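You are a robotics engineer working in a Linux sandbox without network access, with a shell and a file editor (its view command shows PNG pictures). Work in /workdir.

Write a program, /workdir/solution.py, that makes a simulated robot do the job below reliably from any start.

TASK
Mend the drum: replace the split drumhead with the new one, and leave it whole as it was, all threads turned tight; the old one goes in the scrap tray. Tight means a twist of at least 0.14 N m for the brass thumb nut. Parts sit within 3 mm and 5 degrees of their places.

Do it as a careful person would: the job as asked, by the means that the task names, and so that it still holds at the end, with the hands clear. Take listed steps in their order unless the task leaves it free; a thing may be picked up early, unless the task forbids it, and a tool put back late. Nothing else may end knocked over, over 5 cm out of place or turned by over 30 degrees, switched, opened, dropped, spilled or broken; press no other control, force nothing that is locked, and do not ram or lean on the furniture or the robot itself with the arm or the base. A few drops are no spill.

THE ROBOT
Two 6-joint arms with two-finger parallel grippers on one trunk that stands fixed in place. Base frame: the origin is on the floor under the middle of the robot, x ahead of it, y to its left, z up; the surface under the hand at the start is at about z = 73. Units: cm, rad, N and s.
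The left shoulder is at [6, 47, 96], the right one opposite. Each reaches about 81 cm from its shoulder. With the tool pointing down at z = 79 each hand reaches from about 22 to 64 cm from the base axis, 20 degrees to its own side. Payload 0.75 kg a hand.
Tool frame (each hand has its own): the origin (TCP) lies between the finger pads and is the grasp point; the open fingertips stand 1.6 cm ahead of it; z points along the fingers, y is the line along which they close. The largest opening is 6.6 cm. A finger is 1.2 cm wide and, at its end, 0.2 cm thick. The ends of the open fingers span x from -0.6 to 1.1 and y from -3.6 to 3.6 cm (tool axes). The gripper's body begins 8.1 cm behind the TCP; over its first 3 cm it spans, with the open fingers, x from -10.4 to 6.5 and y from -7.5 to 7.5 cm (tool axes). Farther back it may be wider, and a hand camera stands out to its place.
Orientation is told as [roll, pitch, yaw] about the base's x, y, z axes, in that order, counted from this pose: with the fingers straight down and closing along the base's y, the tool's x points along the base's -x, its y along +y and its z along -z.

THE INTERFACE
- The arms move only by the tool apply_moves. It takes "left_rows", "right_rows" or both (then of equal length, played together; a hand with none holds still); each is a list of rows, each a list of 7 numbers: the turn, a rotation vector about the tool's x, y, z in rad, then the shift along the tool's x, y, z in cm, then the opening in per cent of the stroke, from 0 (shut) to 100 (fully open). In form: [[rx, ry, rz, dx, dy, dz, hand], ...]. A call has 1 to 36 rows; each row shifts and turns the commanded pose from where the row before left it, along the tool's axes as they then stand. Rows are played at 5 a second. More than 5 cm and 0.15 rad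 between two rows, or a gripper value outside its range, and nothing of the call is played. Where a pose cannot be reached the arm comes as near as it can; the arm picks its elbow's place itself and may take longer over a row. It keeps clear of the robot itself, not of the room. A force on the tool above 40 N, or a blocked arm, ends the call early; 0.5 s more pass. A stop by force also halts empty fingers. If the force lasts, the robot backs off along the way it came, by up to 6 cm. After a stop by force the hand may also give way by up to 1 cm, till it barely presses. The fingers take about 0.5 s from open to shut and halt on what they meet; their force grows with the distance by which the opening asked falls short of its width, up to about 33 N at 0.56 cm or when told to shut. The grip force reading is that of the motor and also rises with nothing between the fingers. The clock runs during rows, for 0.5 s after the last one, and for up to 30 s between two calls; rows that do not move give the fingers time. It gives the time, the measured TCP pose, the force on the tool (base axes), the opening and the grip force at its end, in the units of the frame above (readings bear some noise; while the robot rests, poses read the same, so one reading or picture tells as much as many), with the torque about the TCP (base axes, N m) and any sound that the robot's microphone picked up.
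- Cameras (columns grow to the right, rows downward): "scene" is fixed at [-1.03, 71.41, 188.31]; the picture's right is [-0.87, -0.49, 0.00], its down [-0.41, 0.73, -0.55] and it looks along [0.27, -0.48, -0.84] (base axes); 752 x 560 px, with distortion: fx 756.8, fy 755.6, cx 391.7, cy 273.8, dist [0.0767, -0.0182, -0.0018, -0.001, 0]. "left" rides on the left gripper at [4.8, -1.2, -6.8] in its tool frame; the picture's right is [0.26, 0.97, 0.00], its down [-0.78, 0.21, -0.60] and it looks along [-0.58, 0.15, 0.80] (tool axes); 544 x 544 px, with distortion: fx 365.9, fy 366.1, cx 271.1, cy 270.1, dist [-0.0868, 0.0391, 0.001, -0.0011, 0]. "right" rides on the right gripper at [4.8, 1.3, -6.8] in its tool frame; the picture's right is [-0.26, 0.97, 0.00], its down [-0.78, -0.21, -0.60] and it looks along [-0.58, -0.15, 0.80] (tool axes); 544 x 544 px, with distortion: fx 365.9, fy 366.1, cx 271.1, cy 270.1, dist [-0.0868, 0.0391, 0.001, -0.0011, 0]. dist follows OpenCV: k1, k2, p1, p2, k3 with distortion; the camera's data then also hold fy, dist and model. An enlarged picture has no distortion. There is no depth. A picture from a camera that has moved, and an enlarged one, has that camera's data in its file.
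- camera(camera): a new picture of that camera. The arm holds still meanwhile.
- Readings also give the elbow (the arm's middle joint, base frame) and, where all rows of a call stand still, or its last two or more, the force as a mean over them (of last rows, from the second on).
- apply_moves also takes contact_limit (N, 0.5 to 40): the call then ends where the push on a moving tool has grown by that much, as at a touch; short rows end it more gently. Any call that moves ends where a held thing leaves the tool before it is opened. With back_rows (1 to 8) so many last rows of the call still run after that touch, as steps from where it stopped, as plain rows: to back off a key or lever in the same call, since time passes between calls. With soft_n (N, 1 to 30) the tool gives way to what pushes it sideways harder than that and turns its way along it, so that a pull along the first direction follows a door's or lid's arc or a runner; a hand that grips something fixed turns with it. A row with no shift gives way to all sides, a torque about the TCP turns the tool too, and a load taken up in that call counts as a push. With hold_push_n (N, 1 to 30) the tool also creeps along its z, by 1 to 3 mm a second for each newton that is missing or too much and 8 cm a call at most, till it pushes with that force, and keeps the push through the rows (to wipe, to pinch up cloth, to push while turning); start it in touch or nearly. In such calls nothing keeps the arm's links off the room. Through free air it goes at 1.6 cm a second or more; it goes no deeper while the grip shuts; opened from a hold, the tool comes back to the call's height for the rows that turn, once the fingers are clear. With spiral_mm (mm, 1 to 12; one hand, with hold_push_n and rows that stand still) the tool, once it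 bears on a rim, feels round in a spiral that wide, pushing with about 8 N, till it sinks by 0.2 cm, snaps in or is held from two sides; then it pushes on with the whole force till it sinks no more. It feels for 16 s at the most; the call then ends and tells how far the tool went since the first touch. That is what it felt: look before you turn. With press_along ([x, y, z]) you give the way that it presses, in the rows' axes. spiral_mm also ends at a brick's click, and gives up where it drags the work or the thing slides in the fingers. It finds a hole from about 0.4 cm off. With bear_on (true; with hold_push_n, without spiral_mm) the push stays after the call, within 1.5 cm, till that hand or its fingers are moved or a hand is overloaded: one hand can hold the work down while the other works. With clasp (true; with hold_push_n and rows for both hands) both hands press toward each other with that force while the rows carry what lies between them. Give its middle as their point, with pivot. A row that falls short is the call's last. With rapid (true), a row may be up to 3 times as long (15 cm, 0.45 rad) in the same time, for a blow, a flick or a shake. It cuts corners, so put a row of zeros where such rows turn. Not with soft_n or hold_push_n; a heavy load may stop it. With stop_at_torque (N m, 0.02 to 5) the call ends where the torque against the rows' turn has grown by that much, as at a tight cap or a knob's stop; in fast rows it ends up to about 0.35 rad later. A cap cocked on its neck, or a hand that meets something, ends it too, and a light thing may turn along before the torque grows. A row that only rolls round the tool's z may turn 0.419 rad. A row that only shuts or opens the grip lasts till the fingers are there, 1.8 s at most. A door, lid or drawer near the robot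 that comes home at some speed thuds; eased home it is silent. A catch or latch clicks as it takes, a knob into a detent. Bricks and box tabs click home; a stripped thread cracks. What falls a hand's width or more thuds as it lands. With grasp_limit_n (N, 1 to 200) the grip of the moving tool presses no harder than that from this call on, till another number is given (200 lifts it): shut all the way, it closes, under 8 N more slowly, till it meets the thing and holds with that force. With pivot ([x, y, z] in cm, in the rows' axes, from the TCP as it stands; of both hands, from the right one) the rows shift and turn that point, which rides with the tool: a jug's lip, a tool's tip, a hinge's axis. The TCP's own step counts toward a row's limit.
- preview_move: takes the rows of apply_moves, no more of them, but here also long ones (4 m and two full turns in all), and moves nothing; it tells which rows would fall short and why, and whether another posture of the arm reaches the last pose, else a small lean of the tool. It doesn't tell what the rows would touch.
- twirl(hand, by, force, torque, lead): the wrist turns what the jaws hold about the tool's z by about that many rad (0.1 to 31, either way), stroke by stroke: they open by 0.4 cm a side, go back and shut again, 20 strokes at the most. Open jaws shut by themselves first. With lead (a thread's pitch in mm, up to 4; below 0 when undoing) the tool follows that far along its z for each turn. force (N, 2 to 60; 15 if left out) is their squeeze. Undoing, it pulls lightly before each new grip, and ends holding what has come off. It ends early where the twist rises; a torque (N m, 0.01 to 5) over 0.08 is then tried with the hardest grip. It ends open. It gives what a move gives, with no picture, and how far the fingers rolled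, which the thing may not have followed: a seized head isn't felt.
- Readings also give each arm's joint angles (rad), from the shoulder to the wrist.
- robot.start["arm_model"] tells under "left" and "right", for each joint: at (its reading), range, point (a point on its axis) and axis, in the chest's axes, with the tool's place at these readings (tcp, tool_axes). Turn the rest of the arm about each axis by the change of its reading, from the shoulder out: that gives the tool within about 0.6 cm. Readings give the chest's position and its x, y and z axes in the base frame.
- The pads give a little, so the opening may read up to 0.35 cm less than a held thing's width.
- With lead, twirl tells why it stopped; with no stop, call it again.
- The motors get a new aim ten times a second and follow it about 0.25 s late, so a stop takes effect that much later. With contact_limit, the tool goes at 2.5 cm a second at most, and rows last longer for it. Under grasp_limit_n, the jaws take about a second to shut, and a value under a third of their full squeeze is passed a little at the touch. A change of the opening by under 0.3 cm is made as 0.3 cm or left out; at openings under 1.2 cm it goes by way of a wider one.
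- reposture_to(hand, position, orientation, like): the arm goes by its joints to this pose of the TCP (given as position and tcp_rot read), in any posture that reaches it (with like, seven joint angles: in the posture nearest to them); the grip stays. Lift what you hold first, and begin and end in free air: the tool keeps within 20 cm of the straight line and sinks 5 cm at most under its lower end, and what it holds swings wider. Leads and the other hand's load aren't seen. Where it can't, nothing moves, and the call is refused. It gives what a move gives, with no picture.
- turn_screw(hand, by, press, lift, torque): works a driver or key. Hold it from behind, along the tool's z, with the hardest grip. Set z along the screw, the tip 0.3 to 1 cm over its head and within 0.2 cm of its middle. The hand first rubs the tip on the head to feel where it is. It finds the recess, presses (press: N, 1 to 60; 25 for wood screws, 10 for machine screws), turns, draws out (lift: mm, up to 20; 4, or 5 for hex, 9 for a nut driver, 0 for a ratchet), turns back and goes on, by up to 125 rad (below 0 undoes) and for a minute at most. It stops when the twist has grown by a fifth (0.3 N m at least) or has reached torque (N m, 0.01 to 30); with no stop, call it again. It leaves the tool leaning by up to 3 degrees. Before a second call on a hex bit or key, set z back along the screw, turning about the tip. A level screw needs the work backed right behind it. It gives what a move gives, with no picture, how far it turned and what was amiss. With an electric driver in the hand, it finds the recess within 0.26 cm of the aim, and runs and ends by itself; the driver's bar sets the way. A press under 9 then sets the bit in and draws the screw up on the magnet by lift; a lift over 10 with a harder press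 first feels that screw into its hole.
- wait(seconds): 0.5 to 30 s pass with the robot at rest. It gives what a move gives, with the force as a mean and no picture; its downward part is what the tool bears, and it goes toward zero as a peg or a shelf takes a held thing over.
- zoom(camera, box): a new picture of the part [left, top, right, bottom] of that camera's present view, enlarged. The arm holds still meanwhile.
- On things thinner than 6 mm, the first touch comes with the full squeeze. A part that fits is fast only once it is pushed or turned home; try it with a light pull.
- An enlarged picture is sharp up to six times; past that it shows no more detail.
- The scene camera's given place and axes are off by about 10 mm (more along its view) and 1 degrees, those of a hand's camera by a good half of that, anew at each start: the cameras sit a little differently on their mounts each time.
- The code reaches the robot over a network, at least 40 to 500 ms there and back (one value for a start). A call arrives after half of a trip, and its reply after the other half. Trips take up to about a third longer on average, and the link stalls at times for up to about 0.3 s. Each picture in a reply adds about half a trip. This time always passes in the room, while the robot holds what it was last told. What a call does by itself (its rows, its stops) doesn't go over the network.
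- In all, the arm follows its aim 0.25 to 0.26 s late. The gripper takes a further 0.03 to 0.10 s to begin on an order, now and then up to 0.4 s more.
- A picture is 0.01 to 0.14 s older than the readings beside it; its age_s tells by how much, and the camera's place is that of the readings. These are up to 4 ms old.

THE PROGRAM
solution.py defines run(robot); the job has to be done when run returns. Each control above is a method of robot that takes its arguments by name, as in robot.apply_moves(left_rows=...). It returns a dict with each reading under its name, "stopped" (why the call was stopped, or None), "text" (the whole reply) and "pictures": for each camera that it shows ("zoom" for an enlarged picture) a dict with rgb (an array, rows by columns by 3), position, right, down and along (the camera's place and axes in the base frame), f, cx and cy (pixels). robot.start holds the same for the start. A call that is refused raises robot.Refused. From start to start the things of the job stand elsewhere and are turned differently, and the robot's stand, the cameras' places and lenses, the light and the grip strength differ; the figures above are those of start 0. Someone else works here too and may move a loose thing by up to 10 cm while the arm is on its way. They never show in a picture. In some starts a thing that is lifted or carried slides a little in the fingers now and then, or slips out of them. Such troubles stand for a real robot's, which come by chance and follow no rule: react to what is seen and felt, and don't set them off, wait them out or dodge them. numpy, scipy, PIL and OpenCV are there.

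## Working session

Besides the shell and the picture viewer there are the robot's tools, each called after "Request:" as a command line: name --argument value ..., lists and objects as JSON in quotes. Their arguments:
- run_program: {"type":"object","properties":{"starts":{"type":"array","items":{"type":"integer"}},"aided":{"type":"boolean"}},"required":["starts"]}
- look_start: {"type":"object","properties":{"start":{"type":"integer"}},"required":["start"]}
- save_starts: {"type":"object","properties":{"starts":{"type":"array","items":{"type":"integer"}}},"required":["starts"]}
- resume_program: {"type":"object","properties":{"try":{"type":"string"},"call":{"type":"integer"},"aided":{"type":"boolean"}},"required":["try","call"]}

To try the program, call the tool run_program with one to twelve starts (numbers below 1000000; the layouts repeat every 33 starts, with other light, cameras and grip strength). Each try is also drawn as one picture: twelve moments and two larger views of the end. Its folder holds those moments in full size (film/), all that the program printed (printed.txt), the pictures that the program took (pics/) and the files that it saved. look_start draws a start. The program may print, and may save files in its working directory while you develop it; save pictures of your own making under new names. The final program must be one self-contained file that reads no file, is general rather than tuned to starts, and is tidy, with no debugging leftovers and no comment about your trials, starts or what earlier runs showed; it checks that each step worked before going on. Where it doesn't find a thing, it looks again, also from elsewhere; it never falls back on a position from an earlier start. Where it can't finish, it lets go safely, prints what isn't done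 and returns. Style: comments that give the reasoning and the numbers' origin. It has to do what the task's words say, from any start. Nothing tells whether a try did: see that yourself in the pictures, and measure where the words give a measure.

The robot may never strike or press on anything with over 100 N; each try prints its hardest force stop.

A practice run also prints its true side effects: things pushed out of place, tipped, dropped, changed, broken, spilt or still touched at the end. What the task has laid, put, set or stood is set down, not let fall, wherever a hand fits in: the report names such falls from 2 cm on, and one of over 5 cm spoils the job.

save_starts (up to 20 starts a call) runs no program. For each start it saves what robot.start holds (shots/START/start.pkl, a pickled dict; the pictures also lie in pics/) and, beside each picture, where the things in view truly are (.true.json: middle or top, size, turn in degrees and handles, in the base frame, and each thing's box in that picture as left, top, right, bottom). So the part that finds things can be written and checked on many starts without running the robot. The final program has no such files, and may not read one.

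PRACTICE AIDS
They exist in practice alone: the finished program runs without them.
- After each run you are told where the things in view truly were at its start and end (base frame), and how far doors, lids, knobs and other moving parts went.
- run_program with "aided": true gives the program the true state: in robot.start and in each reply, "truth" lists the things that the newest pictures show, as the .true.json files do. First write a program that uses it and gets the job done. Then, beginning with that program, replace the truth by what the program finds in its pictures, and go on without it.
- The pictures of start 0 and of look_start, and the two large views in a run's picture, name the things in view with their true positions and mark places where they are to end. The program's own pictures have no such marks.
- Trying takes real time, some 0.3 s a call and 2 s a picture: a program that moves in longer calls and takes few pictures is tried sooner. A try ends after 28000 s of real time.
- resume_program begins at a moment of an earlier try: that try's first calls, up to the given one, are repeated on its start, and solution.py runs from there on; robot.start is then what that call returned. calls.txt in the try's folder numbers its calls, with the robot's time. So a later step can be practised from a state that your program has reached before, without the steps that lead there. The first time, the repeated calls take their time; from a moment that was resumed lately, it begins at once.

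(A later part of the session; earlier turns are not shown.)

```bash
cd /workdir; cat parts/50_shift.py; cat parts/70_hoop.py
```

```text
# ---------------------------------------------------------------- holding the hoop's wall

HARD = 200.0    # this grasp limit lifts the limit: about 33 N
RUN_FORCE = 18  # this grip slips on a nut's knurl before the drum starts to turn on the table
ROLL = 2.9      # the wrist rolls 3.05 rad either way
WALL_OPEN = 3.0


def holds_wall(arm):
    return 0.1 < arm.width < 0.8


class Dragging(Workshop):
    """The arms stand far apart, so part of the stud circle is beyond both. The drum is then
    drawn nearer and turned by the hoop's wall, and put back afterwards."""

    def wall_grips(self):
        """Each arm with each tool pose (drum's frame) that has the hoop's wall between the pads, with
        the fingertips a quarter centimetre over the skin; on a headless drum, the shell's wall.
        Midway between two ears the hoop has a slight kink that lets it swivel in the grip, so it is
        taken an eighth of the way to either side."""
        r, z = ((HOOP_IN + HOOP_OUT) / 2, SKIN + 0.25) if self.head_on else (SHELL_R - 0.15, SHELL_TOP - 1.2)
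        for arm in self.arms:
            for a in np.add.outer(np.arange(6), (0.375, 0.625)).ravel() * math.pi / 3:
                for yaw in (a + math.pi / 2, a - math.pi / 2):
                    yield arm, downward(heading(a) * r + UP * (z + TIP), yaw) @ pose([-PAD_MIDDLE, 0, 0])

    @staticmethod
    def followed(arm, poses):
        """For how many of these upright tool poses in a row the arm's reach and wrist roll suffice,
        with the hand clear of the robot's stand."""
        P = np.array(poses)[:, :3, 3]
        rolled = np.unwrap([wrap(arm.toward(T[:3, 3]) - bearing(-T[:3, 0])) for T in poses])
        good = (np.abs(rolled) < ROLL - 0.1) & (arm.distance(P) < REACH + 1.5) & (P[:, 0] > PLATFORM_EDGE + 4)
        return int(np.r_[good, False].argmin())

    def grip_wall(self, arm, thing, shape, grip, **looseness):
        """Close on the wall of the hoop, on the drum or off it; False where it was not there."""
        q = arm.posture(shifted(thing.T @ grip, UP * 4))
        if q is None:
            return False
        self.go(arm, q, WALL_OPEN)
        T = self.close_look(arm.look(), thing, shape, **looseness)
        if T is None:
            return False
        G = downward(apply(T, grip[:3, 3]), bearing(-(T @ grip)[:3, 0]))
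        arm.move(shifted(G, UP * 1.8), G, step=1.0)
        arm.settle(G, (0.3, 0.2, 0.12))
        arm.hand(0, HARD)
        LOG('wall', arm.side, arm.width, untwist(inv(G) @ arm.T))  #dbg
        if holds_wall(arm):
            return True
        self.let_go(arm, WALL_OPEN)
        return False

    @staticmethod
    def let_go(arm, width):
        arm.hand(width)
        arm.load = NOTHING
        arm.rise(4, 1.5)

    def shift_drum(self, goal):
        for attempt in range(8):
            self.locate(self.drum, self.drum_shape, "drum")
            off = untwist(inv(self.drum.T) @ goal)
            LOG('shift', off, brief(self.arms[0].robot, 'shell'))  #dbg
            if norm(off[:3]) + 8 * abs(off[5]) < 1.5 + 0.5 * attempt:  # small moves get lost in the joints
                return
            way = [blend(self.drum.T, goal, t) for t in np.linspace(0, 1, 21)]

            def worth(option):
                poses = [T @ option[1] for T in way]
                n = self.followed(option[0], poses)
                return n, -option[0].distance(poses[0][:3, 3]) - option[0].distance(poses[max(n - 1, 0)][:3, 3])

            arm, grip = max(self.wall_grips(), key=worth)
            n = worth((arm, grip))[0]
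            if n < 2:
                break
            if self.grip_wall(arm, self.drum, self.drum_shape, grip):
                grip = inv(self.drum.T) @ arm.T
                steps = int((n - 1) / 20 * (norm(off[:3]) + 8 * abs(off[5]))) + 1  # about 1 cm each
                arm.move(*[blend(self.drum.T, way[n - 1], (i + 1) / steps) @ grip for i in range(steps)], step=1.5)
                arm.settle(way[n - 1] @ grip, (0.3, 0.3, 0.5), 0.03, tries=2)
                self.drum.T = levelled(arm.T @ inv(grip), TABLE)
                self.let_go(arm, WALL_OPEN)
        raise Trouble("the drum could not be brought where it was needed")

    @staticmethod
    def workable(arm, P, margin=0.0):
        """Whether the arm can work straight down at these points, clear of the robot's stand."""
        distance = arm.distance(P)
        return np.minimum(np.minimum(distance - NEAREST, REACH - distance), P[..., 0] - PLATFORM_EDGE - 4) > margin

    def leeway(self, P):
        """How far the drum can go from these places before an ear meets something or the shell nears
        the table's edge. It creeps by a centimetre or two with each nut that is turned."""
        return np.minimum(self.bench.room(P, [self.drum]) - EAR_END, self.bench.from_edge(P) - SHELL_R - 1)

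    def in_reach(self, hands):
        """The studs, each with an arm, that can be worked on now, the nearest first; `hands` lists
        the arms for each. There are none where the drum has no leeway left."""
        if self.leeway(self.drum.at) < 1.2:
            return []
        studs = {k: apply(self.drum.T, stud(k)) for k in hands}
        options = [(k, arm) for k in hands for arm in hands[k] if self.workable(arm, studs[k])]
        return sorted(options, key=lambda option: option[1].distance(studs[option[0]]))

    def drum_places(self):
        """The places nearby that the drum can be drawn to in a straight line, with leeway all along
        and the fingers clear of the robot's stand."""
        start = self.drum.at[:2]
        places = GRID[np.linalg.norm(GRID - start, axis=-1) < 14]
        ways = start + np.linspace(0, 1, 9)[:, None, None] * (places - start)
        needs = ((self.leeway(ways), 1.5), (ways[..., 0] - PLATFORM_EDGE, STUD_CIRCLE + 5.5))
        return places[np.all([room.min(0) > min(need, room[0, 0] - 0.5) for room, need in needs], 0)]

    def bring_in_reach(self, hands):
        """Move the drum to where most of these studs are in reach, by the shortest way there and home."""
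        self.locate(self.drum, self.drum_shape, "drum")
        places, start, home = self.drum_places(), self.drum.at, self.drum_home
        there, back = (np.linalg.norm(places - p[:2], axis=1) for p in (start, home.at))
        leeway = self.leeway(places)
        now, best = bearing(self.drum.T[:3, 0]), (-np.inf,)
        for turn in np.arange(-3.0, 3.01, 0.05):
            count = sum(np.any([self.workable(arm, places + (rot(UP * (now + turn)) @ stud(k))[:2], 1.3)
                                for arm in hands[k]], 0) for k in hands)
            turns = abs(turn) + abs(wrap(now + turn - bearing(home.T[:3, 0])))
            score = 100 * count * (leeway > min(3, leeway.max() - 0.5)) - there - 1.2 * back - 8 * turns
            score[there + 8 * abs(turn) < 2] = -np.inf  # too small to be made
            best = max(best, (score.max(), *places[score.argmax()], now + turn))
        LOG('bring', best, start, now)  #dbg
        self.shift_drum(flat(best[1], best[2], TABLE, best[3]))


# ---------------------------------------------------------------- the hoop

HOOP_CORNERS = np.array([heading(a) * EAR_END + UP * RING_TOP for a in np.arange(12) * math.pi / 6])
STUD_RISE = STUD_TOP - RING_TOP  # how high the hoop stands where its ears rest on the studs
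SEATED = 0.15                    # caught on the head's edge it stands twice this high; a look errs by half


class Hoops(Nuts):

    def __init__(self, robot):
        super().__init__(robot)
        self.hoop = None  # where it lies while it is neither seated on the drum nor in a hand

    def hoop_grips(self, T):
        """The arms and wall grips that reach a hoop at T, the handiest first: near the arm's own
        shoulder, and so that the hand stands off to its own side and leaves the view to the other."""
        def cost(option):
            arm, G = option[0], T @ option[1]
            return (arm.distance(G[:3, 3]) - 0.6 * arm.sign * (G[1, 3] - T[1, 3])
                    + abs(wrap(arm.toward(G[:3, 3]) - bearing(-G[:3, 0]))))
        return sorted((o for o in self.wall_grips() if self.followed(o[0], [T @ o[1]])), key=cost)

    def hoop_place(self, arm, grip):
        """A free place on the table where this grip can lay the hoop, or None."""
        for spot in self.free_spots(arm, heading(arm.sign * 0.9) * 75, EAR_END + 2, HOOP_OUT + 3, HOOP_IN)[::5]:
            turn = arm.toward(spot) - arm.toward(self.drum.at)
            T = flat(spot[0], spot[1], TABLE - RING_TOP, bearing(self.drum.T[:3, 0]) + turn)
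            if self.followed(arm, [T @ grip]) and self.bench.clearance(apply(T @ grip, GRIPPER)) > 2:
                return T
        return None

    def leave_hoop(self, arm, T):
        """Let go of the hoop, or note that it has slipped out, at about the pose T."""
        z = TABLE + STUD_RISE / 2 if self.drum.gap(T[:3, 3]) < 0 else TABLE - RING_TOP
        self.hoop = Thing(levelled(T, z), EAR_END, z + HOOP_TOP - TABLE)
        self.bench.things.append(self.hoop)
        self.let_go(arm, WALL_OPEN)

    def take_hoop(self):
        """Lift the hoop, off the drum or the table, by a grip that reaches both. Returns the arm and
        its tool's pose in the hoop's frame."""
        for _ in range(5):
            if self.hoop_on:
                self.locate(self.drum, self.drum_shape, "drum")
                thing, shape, looseness = self.drum, self.drum_shape, {}
            else:  # one that has slipped may lie askew on the studs
                thing, shape, looseness = self.hoop, HOOP, dict(tilt=0.04, rise=0.5)
                T = self.locate(thing, shape, "hoop", tilt=0.06, rise=1.0)[0]
                thing.T = levelled(T, T[2, 3])
            on_drum = self.drum.gap(thing.at) < 0
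            arm, grip = next(((arm, grip) for arm, grip in self.hoop_grips(self.drum.T)
                              if self.followed(arm, [thing.T @ grip])
                              and (not on_drum or self.hoop_place(arm, grip) is not None)), (None, None))
            if arm is None:
                raise Trouble("there is no way for a hand to carry the hoop")
            if not self.grip_wall(arm, thing, shape, grip, **looseness):
                continue
            if not self.hoop_on:
                self.bench.things.remove(thing)
            grip, self.hoop_on, self.drum.top = inv(thing.T) @ arm.T, False, STUD_TOP
            stopped = arm.rise(2.5, 0.4) or arm.rise(3)
            LOG('lifted', arm.width, brief(arm.robot, 'hoop', 'shell'))  #dbg
            if holds_wall(arm) and not stopped:
                arm.load = apply(inv(grip), HOOP_CORNERS)
                return arm, grip
            if holds_wall(arm):
                arm.move(thing.T @ grip, step=0.4)
            self.leave_hoop(arm, thing.T)
        raise Trouble("the hoop could not be lifted")

    def lay_hoop(self, arm, grip):
        """Lay the held hoop on the table; False where it slipped out over the drum."""
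        place = self.hoop_place(arm, grip)
        if place is None:
            raise Trouble("there is no room on the table for the hoop")
        G = place @ downward(grip[:3, 3], bearing(-grip[:3, 0]))
        self.go(arm, arm.posture(shifted(G, UP * 5)), pace=0.7)
        if holds_wall(arm):
            arm.move(shifted(G, UP * 0.8), step=1.2)
            arm.move(shifted(G, -UP * 0.2), step=0.25)
        LOG('laid', arm.width, (arm.T @ inv(grip))[:3, 3], brief(arm.robot, 'hoop', 'shell'))  #dbg
        self.leave_hoop(arm, arm.T @ inv(grip))
        return self.drum.gap(self.hoop.at) > EAR_END

    def park_hoop(self):
        if not any(self.lay_hoop(*self.take_hoop()) for _ in range(3)):
            raise Trouble("the hoop could not be laid aside")

    def see_hoop(self, arm, grip, drum):
        """The free hand's view of the held hoop over the drum: the tool's pose in the hoop's frame
        and the drum's pose, each None where it is not to be seen."""
        shot = self.watched(arm)
        hoop = match_turned(shot, HOOP, arm.T @ inv(grip), grip[:3, 3], 0.25, tilt=0.03, rise=0.4)
        fit = fit_edges([shot], self.drum_shape, drum, [1, 1, 0.02, 0.002, 0.002, 0.1], (6, 4), cover=(HOOP, hoop.T))
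        keep(shot, 'hoop', (HOOP, hoop.T)); LOG('see hoop', round(hoop.share, 2), round(fit.share, 2), untwist(inv(fit.T) @ hoop.T), untwist(inv(drum) @ fit.T), brief(arm.robot, 'hoop', 'shell'))  #dbg
        return (inv(hoop.T) @ arm.T if hoop.share > CLEAR else None,
                levelled(fit.T, drum[2, 3]) if fit.share > 0.6 else None)

    def lower_hoop(self, arm, grip, drum):
        """Lower the ears onto the studs; returns where the hoop's foot has come to, from its seat.
        The holes clear the studs by under 2 mm, and the arm errs most along its reach, so the hoop
        is swept to and fro that way while it sinks. It is not pressed: it could wedge on the head."""
        G = drum @ grip
        reach, middle = heading(arm.toward(G[:3, 3])), apply(inv(grip), UP * RING_TOP)
        arm.move(shifted(G, UP * (STUD_RISE + 0.4)), step=0.3)
        arm.settle(shifted(G, UP * (STUD_RISE + 0.3)), (0.12, 0.12, 0.25), 0.005, tries=4, point=middle)
        sweep = [reach * a + UP * z for a, z in ((-0.3, 1.35), (0.3, 1.1), (-0.3, 0.9), (0.3, 0.75), (0, 0.7))]
        circle = [heading(a) * 0.3 + UP * 0.7 for a in np.arange(1, 9) * math.pi / 4] + [UP * 0.7]
        for way in (sweep, circle):
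            arm.move(*[shifted(G, d) for d in way], step=0.15, touching=True)
            LOG('lowered', untwist(inv(drum) @ arm.T @ inv(grip)), arm.force, brief(arm.robot, 'hoop', 'shell', 'new'))  #dbg
            off = apply(arm.T, middle) - apply(G, middle)
            if off[2] < STUD_RISE - 0.3:
                break
        return off

    def set_hoop(self, arm, grip):
        """Let the held hoop down over the studs. Where that fails it is laid aside again, for a
        fresh look at the drum and a fresh grip."""
        self.watch(arm, [shifted(self.drum.T @ grip, UP * z) for z in (0, 7)])
        drum = self.drum_in(self.watched(arm))
        if drum is not None:
            self.go(arm, arm.posture(shifted(drum @ grip, UP * 6)), pace=0.7, company=True)
        aside = ORIGIN  # resting on the studs, the soft arm slides off its aim; the next try allows for that
        for _ in range(4):
            if drum is None or not holds_wall(arm):
                break
            arm.move(shifted(drum @ grip, UP * (STUD_RISE + 1.2)), step=0.6)
            seen, drum = self.see_hoop(arm, grip, drum)
            if seen is None or drum is None:
                break
            grip, off = seen, self.lower_hoop(arm, seen, shifted(drum, -aside))
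            aside = 0.7 * off * [1, 1, 0]
            if off[2] < STUD_RISE - 0.3 and holds_wall(arm):
                self.let_go(arm, WALL_OPEN)
                self.hoop_on, self.drum.T, self.drum.top = True, levelled(drum, TABLE), EAR_TOP + NUT_H + THREAD
                return True
            arm.rise(1.5, 0.4)
        if holds_wall(arm):
            arm.rise(3)
            self.lay_hoop(arm, grip)
        else:
            self.leave_hoop(arm, arm.T @ inv(grip))
        return False

    def put_hoop_on(self):
        for _ in range(4):
            if self.drum.gap(self.hoop.at) > 0:
                self.locate(self.drum, self.drum_shape, "drum")
            if self.set_hoop(*self.take_hoop()):
                return
        raise Trouble("the hoop does not go over the studs")

    def hoop_seat(self):
        """How far the hoop's highest side stands over its seat, and the way toward that side."""
        T, shot = self.locate(self.drum, self.drum_shape, "drum", tilt=0.03)
        T = fit_edges([shot], HOOP, T, [1, 1, 1, 0.05, 0.05, 0.1], (8, 4, 3)).T
        LOG('seat', round(T[2, 3] - TABLE, 2), round(lean_of(T), 3), brief(self.arms[0].robot, 'hoop', 'new', 'shell'))  #dbg
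        return T[2, 3] - TABLE + HOOP_IN * lean_of(T), -unit(T[:3, 2] * [1, 1, 0])

    def nudge_hoop(self, way):
        """Push the hoop that way with one open finger, till the drum slides along a little."""
        for arm, grip in self.hoop_grips(self.drum.T):
            G = shifted(self.drum.T @ grip, UP * 0.3)
            across, q = G[:3, 1] @ way, arm.posture(shifted(G, UP * 4))
            if abs(across) > 0.9 and q is not None:
                self.go(arm, q, WALL_OPEN)
                arm.move(G, step=1.0)
                arm.move(shifted(G, np.sign(across) * G[:3, 1] * 1.8), G, step=0.3)
                arm.move(shifted(G, UP * 4), step=1.5)
                return

    def press_hoop(self, way, height, force):
        """Press on the hoop's wall with the shut fingers, as near its high side as a hand reaches."""
        for aside in sorted(np.arange(-1.5, 1.51, 0.15), key=abs):
            out = heading(bearing(way) + aside)
            p = self.drum.at + out * (HOOP_IN + HOOP_OUT) / 2 + UP * (HOOP_TOP + height + TIP)
            arm = min(self.arms, key=lambda a: a.distance(p))
            for turn in (0, math.pi):
                G = downward(p, bearing(out) + turn) @ pose([-PAD_MIDDLE, 0, 0])
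                q = arm.through([shifted(G, UP * 3), G]) if arm.distance(p) < REACH + 1.5 else None
                if q is not None:
                    self.go(arm, q, 0.0)
                    arm.move(shifted(G, UP * 0.6), step=0.8)
                    arm.settle(shifted(G, UP * 0.4), (0.2, 0.2, 0.3), tries=3)
                    arm.bear_down(12, hold_push_n=force)
                    LOG('PRESS', force, round(aside, 2), round(arm.T[2, 3] - G[2, 3], 2), arm.force, brief(arm.robot, 'hoop', 'new', 'shell'))  #dbg
                    arm.rise(4)
                    return

    def ease_hoop(self, presses):
        """The hoop is a close fit on the head and may catch on its edge. A push toward the high side
        mostly frees it; else it is pressed with these forces. Returns whether it is seated."""
        before = np.inf
        for force in (0, 0, *presses):
            height, way = self.hoop_seat()
            if height < SEATED or height > before - 0.04:
                return height < SEATED
            if force:
                before = height
                self.press_hoop(way, height, force)
            else:
                self.nudge_hoop(way)
        return self.hoop_seat()[0] < SEATED

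    def drum_in(self, shot):
        """The drum's pose as this picture tells it, or None where it has been moved."""
        fit = match([shot], self.drum_shape, self.drum.T)
        LOG('drum in', round(fit.share, 2), untwist(inv(self.drum.T) @ fit.T))  #dbg
        return levelled(fit.T, fit.T[2, 3]) if fit.share > GLIMPSED + 0.05 else None
```

```bash
cd /workdir; cat parts/75_heads.py; cat parts/90_run.py; cat /tmp/map.py
```

```text
# ---------------------------------------------------------------- the drumheads
# A head is too wide for the jaws, so it is taken from the side, between its ring's foot and its
# skin. Poses here are told in a level frame under the head, with x along the hand's way in.

DIP = 0.61      # the hand's slope on its way in: its rail then clears nuts and tray by a centimetre
ALIGNED = 0.09  # once squeezed, the head turns until the hand slopes this much against it
SAGGED = -0.1   # and this much where its far side hangs free
TILT = 0.21     # a head slopes this much as it leaves the shell or meets it
GAP = (-0.2, -0.1, 0, 0.1, 0.2)  # the fingers pass between two studs at these angles from midway
EDGE_OPEN = 3.9
EDGE_FORCE = 13
OLD_DEPTH, NEW_DEPTH = 0.7, 1.2  # of the lower pad under the ring; 0.7 stops 2 mm short of the shell
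DEEP = 1.5      # and that of the second grip on the old head
HEAD_CORNERS = np.array([heading(a) * RING_R + UP * RING_FOOT for a in np.arange(12) * math.pi / 6])


def sideways(r, z, dip, side, width):
    """The tool pose with the lower fingertip r short of the middle, at height z."""
    along, x = rot([0, dip, 0])[:, 0], np.array([0.0, side, 0.0])
    middle = np.array([-r, 0, z]) + rot([0, dip, 0])[:, 2] * width / 2
    return pose(middle - TIP * along - PAD_MIDDLE * x, np.c_[x, np.cross(along, x), along])


def edge_grip(dip, side, depth):
    """The tool pose with the lower pad under the ring by `depth` and the upper tip on the skin."""
    width = (SKIN - RING_FOOT + depth * math.sin(dip)) / math.cos(dip)
    return sideways(RING_R - depth * math.cos(dip), RING_FOOT - depth * math.sin(dip), dip, side, width)


def tilted(angle, r, z):
    """A head raised at its near side, about a level line r beyond its middle and at height z."""
    return pose([r, 0, z], rot([0, angle, 0])) @ pose([-r, 0, -z])


def holds_head(arm):
    return 0.3 < arm.width < 3.0 and arm.opening == 0


def lifting_way(side, depth, support):
    """Over the start, the start, the grip, then up: the head pivots on its support's far rim
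    while the hand levels out, and is pushed on a little so that its far ring does not hook the rim."""
    G = edge_grip(DIP, side, depth)
    start = shifted(G, [-2.8 - depth, 0, 0])
    rising = [pose([on, 0, 0]) @ tilted(TILT * t, support, SHELL_TOP)
              @ edge_grip(DIP + t * t * (ALIGNED - DIP), side, depth) for t, on in ((0.35, 0), (0.7, 0.25), (1, 0.7))]
    return [shifted(start, UP * 6), start, G, *rising, *(shifted(rising[-1], [0.6, 0, z]) for z in (1.5, 5))]


def old_head_way(side):
    """The shell leaves room for a shallow grip only. So once the old head is tilted, the open hand
    pushes it on against the far studs, 1.4 cm away, and slides deeper under it for a second grip."""
    way = lifting_way(side, OLD_DEPTH, SHELL_R)[:6]
    deep = shifted(way[5], [1.5 + DEEP - OLD_DEPTH, 0, 0.5])
    return way + [deep, shifted(deep, [-0.9, 0, 1.5]), shifted(deep, [-0.9, 0, 5])]


def new_head_way(side):
    return lifting_way(side, NEW_DEPTH, REST_R)


def turning_way(side, by):
    """In to the grip as for lifting, round the drum's axis, and out again."""
    way_in = lifting_way(side, OLD_DEPTH, SHELL_R)[:3]
    return [flat(0, 0, 0, -by / 2) @ T for T in way_in] + [flat(0, 0, 0, by / 2) @ T for T in way_in[::-1]]


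def tray_way(side):
    """Over the tray, down till the far edge is on its floor, then the open hand lowers the near
    edge, steep enough for the tray's rim, and draws out."""
    floor = pose([1.0, 0, TRAY_FLOOR - RING_FOOT])
    G = floor @ tilted(0.45, RING_R, RING_FOOT) @ edge_grip(ALIGNED, side, DEEP)
    low = [sideways(r, z, dip, side, 3.0) for r, z, dip in ((5.9, 4.2, 0.7), (6.6, 1.9, 0.82), (8.2, 3.0, 0.82))]
    return [shifted(G, UP * 6), shifted(G, UP * 0.8), G, *low, shifted(low[-1], UP * 7)]


def seating_way(side):
    """Over the shell, the far ring down beyond its rim and drawn back against it; then the open
    hand draws its lower fingertip out over the near rim, and the ring slides down off it."""
    G = tilted(TILT, SHELL_R, SHELL_TOP) @ edge_grip(ALIGNED, side, NEW_DEPTH)
    low = [sideways(r, z, dip, side, 4.6) for r, z, dip in ((7.4, 6.15, 0.36), (8.6, 6.0, 0.5), (11.5, 6.0, 0.55))]
    return [shifted(G, [1.3, 0, 6.5]), shifted(G, [1.3, 0, 4.0]), shifted(G, [1.1, 0, 0]),
            shifted(G, [-0.1, 0, 0]), *low, shifted(low[-1], UP * 7)]


class Heads(Hoops):

    def way_in(self, arm, base, way, between_studs, least=0.3, watched=False):
        """The frame, turned about `base`, in which this arm can go the way with the most room, if need
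        be in the other's view; returns that room (less a cost for awkward postures) and the frame."""
        if between_studs:
            yaws = np.add.outer((np.arange(6) + 0.5) * math.pi / 3, between_studs).ravel()
        else:
            yaws = np.arange(0, 2 * math.pi, 0.13)
        options = []
        for yaw in yaws:
            frame = base @ flat(0, 0, 0, yaw)
            across = abs(wrap(bearing(frame[:3, 0]) - arm.toward(base[:3, 3])))
            poses = [frame @ T for T in way]
            room = min(2.5, *(self.bench.clearance(apply(T, GRIPPER)) for T in poses))
            wrist = arm.distance(apply(poses[2], -UP * 20))
            if room > least and wrist < REACH + 3:
                options.append((room - 0.8 * abs(across - 0.9) - 0.02 * wrist, yaw, frame, poses))
        for score, _, frame, poses in sorted(options, reverse=True):
            reached = arm.through(poses, spare=0.15) is not None  # a closer look will shift the frame a little
            if reached and (not watched or self.lookout(arm, poses) is not None):
                return score, frame
        return -np.inf, None

    def plan_carry(self, source, least=0.3):
        """How to carry the old head from the drum to the tray, or the new one from its rest to the
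        drum: the arm, the side its camera is on, and the frames at both ends; or None."""
        old = source is self.drum
        goal, lifting, laying = (self.tray, old_head_way, tray_way) if old else (self.drum, new_head_way, seating_way)
        options = [(-np.inf, 0, None)]
        for arm in self.arms:
            for side in (1, -1):
                a, A = self.way_in(arm, source.T, lifting(side), GAP if old else (), least)
                if A is not None:
                    b, B = self.way_in(arm, goal.T, laying(side), () if old else GAP, least, watched=not old)
                    options.append((a + b, -len(options), (arm, side, A, B)))
        return max(options)[2]

    def make_room(self):
        """While the hoop or the bare shell gives a handle on the drum: turn it, and shift it if need
        be, so that a hand has a way in between two studs for each head. The hand that lays the hoop
        aside needs reach to spare, as the drum creeps meanwhile."""
        def roomy(T, least):
            self.drum.T = T
            if self.hoop_on and not any(arm.distance((T @ grip)[:3, 3]) < REACH - 1.5
                                        and self.hoop_place(arm, grip) is not None for arm, grip in self.hoop_grips(T)):
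                return False
            return self.plan_carry(self.new_head, least) and (not self.head_on or self.plan_carry(self.drum, least))

        self.drum.top = HOOP_TOP if self.hoop_on else STUD_TOP
        for _ in range(3):
            self.locate(self.drum, self.drum_shape, "drum")
            now, places = self.drum.T, self.drum_places()
            if roomy(now, 0.6):
                return
            shifts = [p - now[:2, 3] for p in places if not (p % 3).any()]
            moves = sorted([(0, 0, turn) for turn in (-0.5, -0.25, 0.25, 0.5)]
                           + [(*d, turn) for d in shifts for turn in (-0.35, 0, 0.35)],
                           key=lambda m: norm(m[:2]) + 8 * abs(m[2]))
            goals = (shifted(now @ flat(0, 0, 0, turn), [x, y, 0]) for x, y, turn in moves[:90]
                     if norm((x, y, 8 * turn)) > 1.9)  # a smaller move cannot be made
            goal = next((T for T in goals if roomy(T, 0.9)), None)
            self.drum.T = now
            LOG('make room', None if goal is None else untwist(inv(now) @ goal))  #dbg
            if goal is None:
                return
            self.shift_drum(goal)

    def grip_edge(self, arm, thing, shape, frame, way, force):
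        """Close on a head's edge. Returns the frame as seen from close by, or None where the head
        was not there."""
        yaw = bearing(frame[:3, 0])
        self.go(arm, arm.through([frame @ T for T in way]), EDGE_OPEN)
        arm.move(frame @ way[1], step=1.5)
        T = self.close_look(arm.look(), thing, shape, step=0.15, tilt=0.015, rise=0.5)
        if T is None:
            arm.move(frame @ way[0])
            return None
        # Tilt errors of this view grow with distance, so go by where it shows the near edge.
        edge = apply(T, (rot(-UP * bearing(T[:3, 0])) @ heading(yaw)) * -RING_R + UP * RING_FOOT)
        frame = flat(*(edge + heading(yaw) * RING_R - UP * RING_FOOT), yaw)
        arm.settle(frame @ way[1], (0.5, 0.25, 0.5), tries=2)
        arm.move(frame @ way[2], step=0.6)
        arm.settle(frame @ way[2], (0.3, 0.2, 0.12), point=UP * TIP)
        arm.hand(0, force)
        LOG('edge', arm.width, untwist(inv(frame @ way[2]) @ arm.T), brief(arm.robot, 'head', 'shell'))  #dbg
        return frame

    def lift_head(self, arm, thing, shape, frame, way):
        """Take a head by its edge and lift it; False where it was not there or is not held."""
        frame = self.grip_edge(arm, thing, shape, frame, way, EDGE_FORCE)
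        if frame is None:
            return False
        way = [frame @ T for T in way]
        if holds_head(arm):
            stopped = arm.move(*way[3:6], step=0.5, turn=0.05)
            arm.picture(); LOG('raised', arm.width, untwist(inv(way[5]) @ arm.T), brief(arm.robot, 'head', 'shell'))  #dbg
            if thing is self.drum and holds_head(arm) and not stopped:
                arm.hand(2.6)
                arm.move(way[6], step=0.4)
                keep(arm.picture(), 'deep'); LOG('pushed', arm.width, untwist(inv(way[6]) @ arm.T), brief(arm.robot, 'head', 'shell'))  #dbg
                arm.hand(0, EDGE_FORCE)
            stopped = stopped or arm.move(way[-2], step=0.5) or arm.move(way[-1], step=0.8)
            keep(arm.picture(), 'lifted'); LOG('lifted', arm.width, brief(arm.robot, 'head', 'shell', 'rest'))  #dbg
            if holds_head(arm) and not stopped:
                return True
        if holds_head(arm):
            arm.move(*way[5:1:-1], step=0.5, turn=0.05)
        if arm.width > 0.3:
            arm.hand(EDGE_OPEN)
        arm.move(shifted(arm.T, -3.5 * frame[:3, 0]), step=0.6)
        arm.rise(5)
        return False

    def take_old_head(self):
        """Returns the arm that holds it and its way into the tray."""
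        for _ in range(4):
            self.locate(self.tray, TRAY, "tray")
            self.locate(self.drum, self.drum_shape, "drum")
            plan = self.plan_carry(self.drum) or self.plan_carry(self.drum, least=0.0)
            if plan is None:
                raise Trouble("there is no room for a hand to take the old head to the tray")
            arm, side, A, B = plan
            LOG('old head', arm.side, side, bearing(A[:3, 0]), bearing(B[:3, 0]))  #dbg
            if self.lift_head(arm, self.drum, self.drum_shape, A, old_head_way(side)):
                self.head_on, arm.load = False, apply(inv(edge_grip(SAGGED, side, DEEP)), HEAD_CORNERS)
                return arm, side, B
            self.centre_head()
        raise Trouble("the old head could not be lifted")

    def scrap_old_head(self):
        arm, side, frame = self.take_old_head()
        way = [frame @ T for T in tray_way(side)]
        self.go(arm, arm.through(way), pace=0.6)
        if holds_head(arm):
            arm.move(way[1], step=1.0)
            arm.move(way[2], step=0.3)
            LOG('in tray', arm.width, brief(arm.robot, 'split'))  #dbg
            arm.hand(3.0)
            for T in way[3:6]:
                arm.move(T, step=0.5, turn=0.05)
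            arm.move(way[6], step=1.5)
        arm.load = NOTHING
        head = Thing(levelled(self.tray.T, TABLE + TRAY_FLOOR - RING_FOOT), RING_R, 0.0)
        T = self.locate(head, HEAD, "old head", step=0.3, tilt=0.1, rise=0.5)[0]
        LOG('old head lies', lean_of(T), self.tray.gap(apply(T, UP * SKIN)), brief(arm.robot, 'split', 'tray'))  #dbg
        if lean_of(T) > 0.1 or self.tray.gap(apply(T, UP * SKIN)) > -RING_R + 1:
            self.amiss.append("the old head does not lie flat in the tray")

    def take_new_head(self):
        """Returns the arm that holds it, the side its camera is on, and its frame at the drum."""
        for _ in range(4):
            self.locate(self.new_head, HEAD, "new head")
            self.locate(self.drum, self.drum_shape, "drum")
            plan = self.plan_carry(self.new_head)
            if plan is None:
                self.make_room()
                plan = self.plan_carry(self.new_head) or self.plan_carry(self.new_head, least=0.0)
            if plan is None:
                raise Trouble("there is no room for a hand to take the new head to the drum")
            arm, side, A, B = plan
            LOG('new head', arm.side, side, bearing(A[:3, 0]), bearing(B[:3, 0]))  #dbg
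            if self.lift_head(arm, self.new_head, HEAD, A, new_head_way(side)):
                self.new_head.half = REST_R  # what stays behind
                arm.load = apply(inv(edge_grip(SAGGED, side, NEW_DEPTH)), HEAD_CORNERS)
                return arm, side, B
        raise Trouble("the new head could not be lifted")

    def seat_new_head(self):
        arm, side, frame = self.take_new_head()
        grip, way = edge_grip(ALIGNED, side, NEW_DEPTH), seating_way(side)
        for _ in range(3):
            self.watch(arm, [frame @ T for T in way])
            drum = self.drum_in(self.other(arm).look())
            if drum is not None:
                break
            self.locate(self.drum, self.drum_shape, "drum", self.other(arm))
            frame = self.way_in(arm, self.drum.T, way, GAP, watched=True)[1]
            if frame is None:
                raise Trouble("there is no room for the hand beside the drum")
        else:
            raise Trouble("the drum is not to be seen")
        frame = flat(*drum[:3, 3], bearing(frame[:3, 0]))
        self.go(arm, arm.through([frame @ T for T in way]), pace=0.6, company=True)
        if holds_head(arm):
            arm.move(frame @ way[1], step=0.8)
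            off = self.head_offset(arm, grip, frame)
            way = [frame @ shifted(T, -off if i < 4 else off * [0, -1, 0]) for i, T in enumerate(way)]
            arm.settle(way[1], (0.2, 0.3, 0.3), 0.01, tries=3, point=apply(inv(grip), UP * SKIN))
            arm.move(way[2], step=0.3)
            arm.move(way[3], step=0.3)
            arm.hand(3.0)
            for T in way[4:7]:
                arm.move(T, step=0.3, turn=0.04, width=4.6)
            arm.move(way[7], step=1.5)
        arm.load = NOTHING
        checkpoint(self, 'head laid')  #dbg
        self.centre_head()

    def head_offset(self, arm, grip, frame):
        """How far the free hand sees the held head from where it should be, in the frame's axes. The
        far side sags until the shell bears it, so this goes by the near edge, and sideways by the middle."""
        shot = self.watched(arm)
        fit = match([shot], HEAD, arm.T @ inv(grip), step=0.25, tilt=0.1, rise=1.0)
        keep(shot, 'whead', (HEAD, fit.T)); LOG('head seen', fit.share, fit.count, untwist(grip @ inv(arm.T) @ fit.T), brief(arm.robot, 'new', 'shell'))  #dbg
        points = [[-RING_R, 0, RING_FOOT], UP * SKIN]
        near, middle = apply(inv(frame) @ fit.T, points) - apply(inv(frame) @ arm.T @ inv(grip), points)
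        return np.array([near[0], middle[1], near[2]]) * (fit.share > 0.6)

    def centre_head(self):
        """A head that lies off the middle rides on the shell's rim and hangs low on the side where
        it juts out. Pushed in from there, it drops over the rim."""
        for _ in range(6):
            head = Thing(self.drum.T, RING_R, SKIN)
            T, shot = self.locate(head, HEAD, "drumhead", step=0.25, tilt=0.15, rise=1.0)
            middle = apply(T, UP * SKIN)
            LOG('centre', lean_of(T), middle, brief(self.arms[0].robot, 'new', 'shell'))  #dbg
            if lean_of(T) < 0.035 and middle[2] < TABLE + SKIN + 0.35:
                self.head_on = True
                return
            low = unit(T[:3, 2] * [1, 1, 0])
            guess = flat(*(middle - 0.7 * low)[:2], TABLE, bearing(self.drum.T[:3, 0]))
            shell = match_turned(shot, SHELL, guess, ORIGIN, 0.17, cover=(HEAD, T))
            keep(shot, 'shell', (SHELL, shell.T)); LOG('shell', shell.share, shell.count, shell.T[:3, 3], low)  #dbg
            self.drum.T = levelled(shell.T, TABLE) if shell.share > 0.6 else guess
            self.push_head(T, low, np.clip((middle - self.drum.at) @ low, 0.3, 3.0) + 0.4)
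        raise Trouble("a drumhead does not sit on the shell")

    def turn_head(self, by):
        """Turn the seated head a little on the shell."""
        self.locate(self.drum, self.drum_shape, "drum")
        options = [(*self.way_in(arm, self.drum.T, turning_way(side, by), (-0.1, 0, 0.1)), arm, side)
                   for arm in self.arms for side in (1, -1)]
        _, frame, arm, side = max(options, key=lambda option: option[0])
        way = turning_way(side, by)
        if frame is not None:
            frame = self.grip_edge(arm, self.drum, self.drum_shape, frame, way, 5)
        if frame is not None:
            arm.move(frame @ way[3], step=0.3)
            LOG('turned', arm.width, brief(arm.robot, 'new', 'shell'))  #dbg
            arm.hand(EDGE_OPEN)
            arm.move(frame @ way[4], step=0.6)
            arm.move(frame @ way[5], step=1.5)

    def fit_hoop(self):
        """Where the hoop cannot be eased down, it and the head are out of round against each other,
        which a small turn of the head puts right. Pressing comes last, as it can wedge the two together."""
        for attempt in range(6):
            self.put_hoop_on()
            if self.ease_hoop((20, 30, 30, 30) if attempt > 1 else ()):
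                return
            checkpoint(self, 'hoop caught')  #dbg
            self.park_hoop()
            self.turn_head(0.19)  # the two fit alike every 20 degrees
            self.centre_head()
        raise Trouble("the hoop does not go down on the head")

    def push_head(self, T, low, by):
        """Push the head at T in from the side `low` with the shut fingers, clear of the studs."""
        from_stud = wrap(bearing(low) - bearing(self.drum.T[:3, 0]), math.pi / 3)
        out = heading(bearing(low) - from_stud + math.copysign(max(abs(from_stud), 0.26), from_stud))
        tip = apply(T, UP * RING_FOOT + RING_R * unit(out @ T[:3, :3] * [1, 1, 0])) + 0.4 * out - 0.1 * UP
        for lean in (0.0, 0.15, 0.3, 0.45, 0.6):
            for arm in sorted(self.arms, key=lambda a: a.distance(tip)):
                R = rot(np.cross(heading(arm.toward(tip)), UP) * lean) @ downward(tip, bearing(-out))[:3, :3]
                G = pose(tip - R[:, 2] * TIP, R)
                way = [shifted(G, d) for d in (low * 0.9 + UP * 5, low * 0.9, -low * by, low * 0.9 + UP * 5)]
                q = arm.through(way)
                if q is not None:
                    self.go(arm, q, 0.0)
                    arm.move(way[1], step=1.0)
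                    arm.settle(way[1], (0.3, 0.3, 0.2), tries=2)
                    arm.move(way[2], step=0.25, touching=True)
                    LOG('push', arm.side, lean, by, untwist(inv(way[2]) @ arm.T), brief(arm.robot, 'new', 'shell'))  #dbg
                    arm.move(shifted(arm.T, low + 2 * UP), step=0.5)
                    arm.move(way[3], step=1.5)
                    return
        raise Trouble("a drumhead lies askew, out of reach")


# ---------------------------------------------------------------- the job

class Job(Tightening):

    def put_drum_back(self):
        self.shift_drum(self.drum_home.T)

    def withdraw(self):
        for arm in self.arms:
            self.go(arm, self.home(arm), STROKE)

    def lay_loads(self):
        """Lower whatever a hand carries onto the nearest free spot."""
        for arm in (arm for arm in self.arms if len(arm.load) and arm.width > 0.1):
            load = apply(arm.T, arm.load)
            middle = load.mean(0)
            size = np.linalg.norm((load - middle)[:, :2], axis=1).max()
            for spot in self.free_spots(arm, middle, size + 3, size + 2, size)[::5]:
                G = shifted(arm.T, spot - [*middle[:2], load[:, 2].min()])
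                G = shifted(G, UP * max(0.0, TABLE + 1 - apply(G, GRIPPER)[:, 2].min()))
                if self.way_down(arm, G) is not None:
                    self.go(arm, self.way_down(arm, G), pace=0.6)
                    arm.move(G, step=0.4)
                    break

    def open_hands(self):
        for arm in self.arms:
            if len(arm.load) or arm.T[2, 3] < TABLE + 12:
                self.let_go(arm, EDGE_OPEN)

    def stand_down(self):
        """After a step has failed: empty both hands and take them clear, as far as that goes."""
        if self.bench is None:
            return
        for step in (self.lay_loads, self.open_hands, self.withdraw):
            try:
                step()
            except (Trouble, self.arms[0].robot.Refused) as trouble:
                print(f"While standing down: {trouble}.")


def run(robot):
    robot = Rec(robot)  #dbg
    job = Job(robot)
    steps = [("look over the table", job.survey),
             ("take the nuts off", job.take_nuts_off),
             ("make room for the hands", job.make_room),
             ("lift the hoop off", job.park_hoop),
             ("lay the split head in the scrap tray", job.scrap_old_head),
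             ("seat the new head", job.seat_new_head),
             ("put the hoop back", job.fit_hoop),
             ("put the nuts back", job.put_nuts_on),
             ("tighten the nuts", job.tighten_nuts),
             ("put the drum back in its place", job.put_drum_back),
             ("clear the hands", job.withdraw)]
    for i, (name, step) in enumerate(steps):
        LOG('########', name, robot.t)  #dbg
        try:
            step()
        except (Trouble, robot.Refused) as trouble:
            print(f"Stopped: {trouble}. Not done: {'; '.join(name for name, _ in steps[i:])}.")
            job.stand_down()
            return
        checkpoint(job, 'STEP ' + name)  #dbg
    print("; ".join(["The drum is mended"] + job.amiss) + ".")
exec(open('/workdir/dev/off.py').read())
import numpy as np, cv2
m,job=load_job(sys.argv[1]); b=job.bench
im=np.full(m.GRID.shape[:2]+(3,),230,np.uint8)
im[b.from_edge(m.GRID)<0]=120
im[b.from_clutter(m.GRID)<=0]=(0,0,200)
for t in b.things: im[t.gap(m.GRID)<0]=(200,100,0)
im[np.abs(job.drum_home.gap(m.GRID))<0.3]=(0,150,0)
for a in job.arms:
    im[np.abs(a.distance(m.GRID)-m.REACH)<0.3]=0; im[np.abs(a.distance(m.GRID)-m.NEAREST)<0.3]=0
    s=job.free_spots(a, job.drum.at, m.EAR_END+2, m.HOOP_OUT+3, m.HOOP_IN); print(a.side,len(s), s[:3,:2])
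    for p in s: i=np.round((p[:2]-m.GRID[0,0])/m.CELL).astype(int); im[i[0],i[1]]=(0,200,200)
cv2.imwrite('/tmp/a.png',cv2.resize(im[::-1,::-1],None,fx=3,fy=3,interpolation=0))
print(job.drum.at, [(a.side, round(float(a.distance((job.drum.T@g)[:3,3])),1)) for a,g in job.hoop_grips(job.drum.T)][:4])
```

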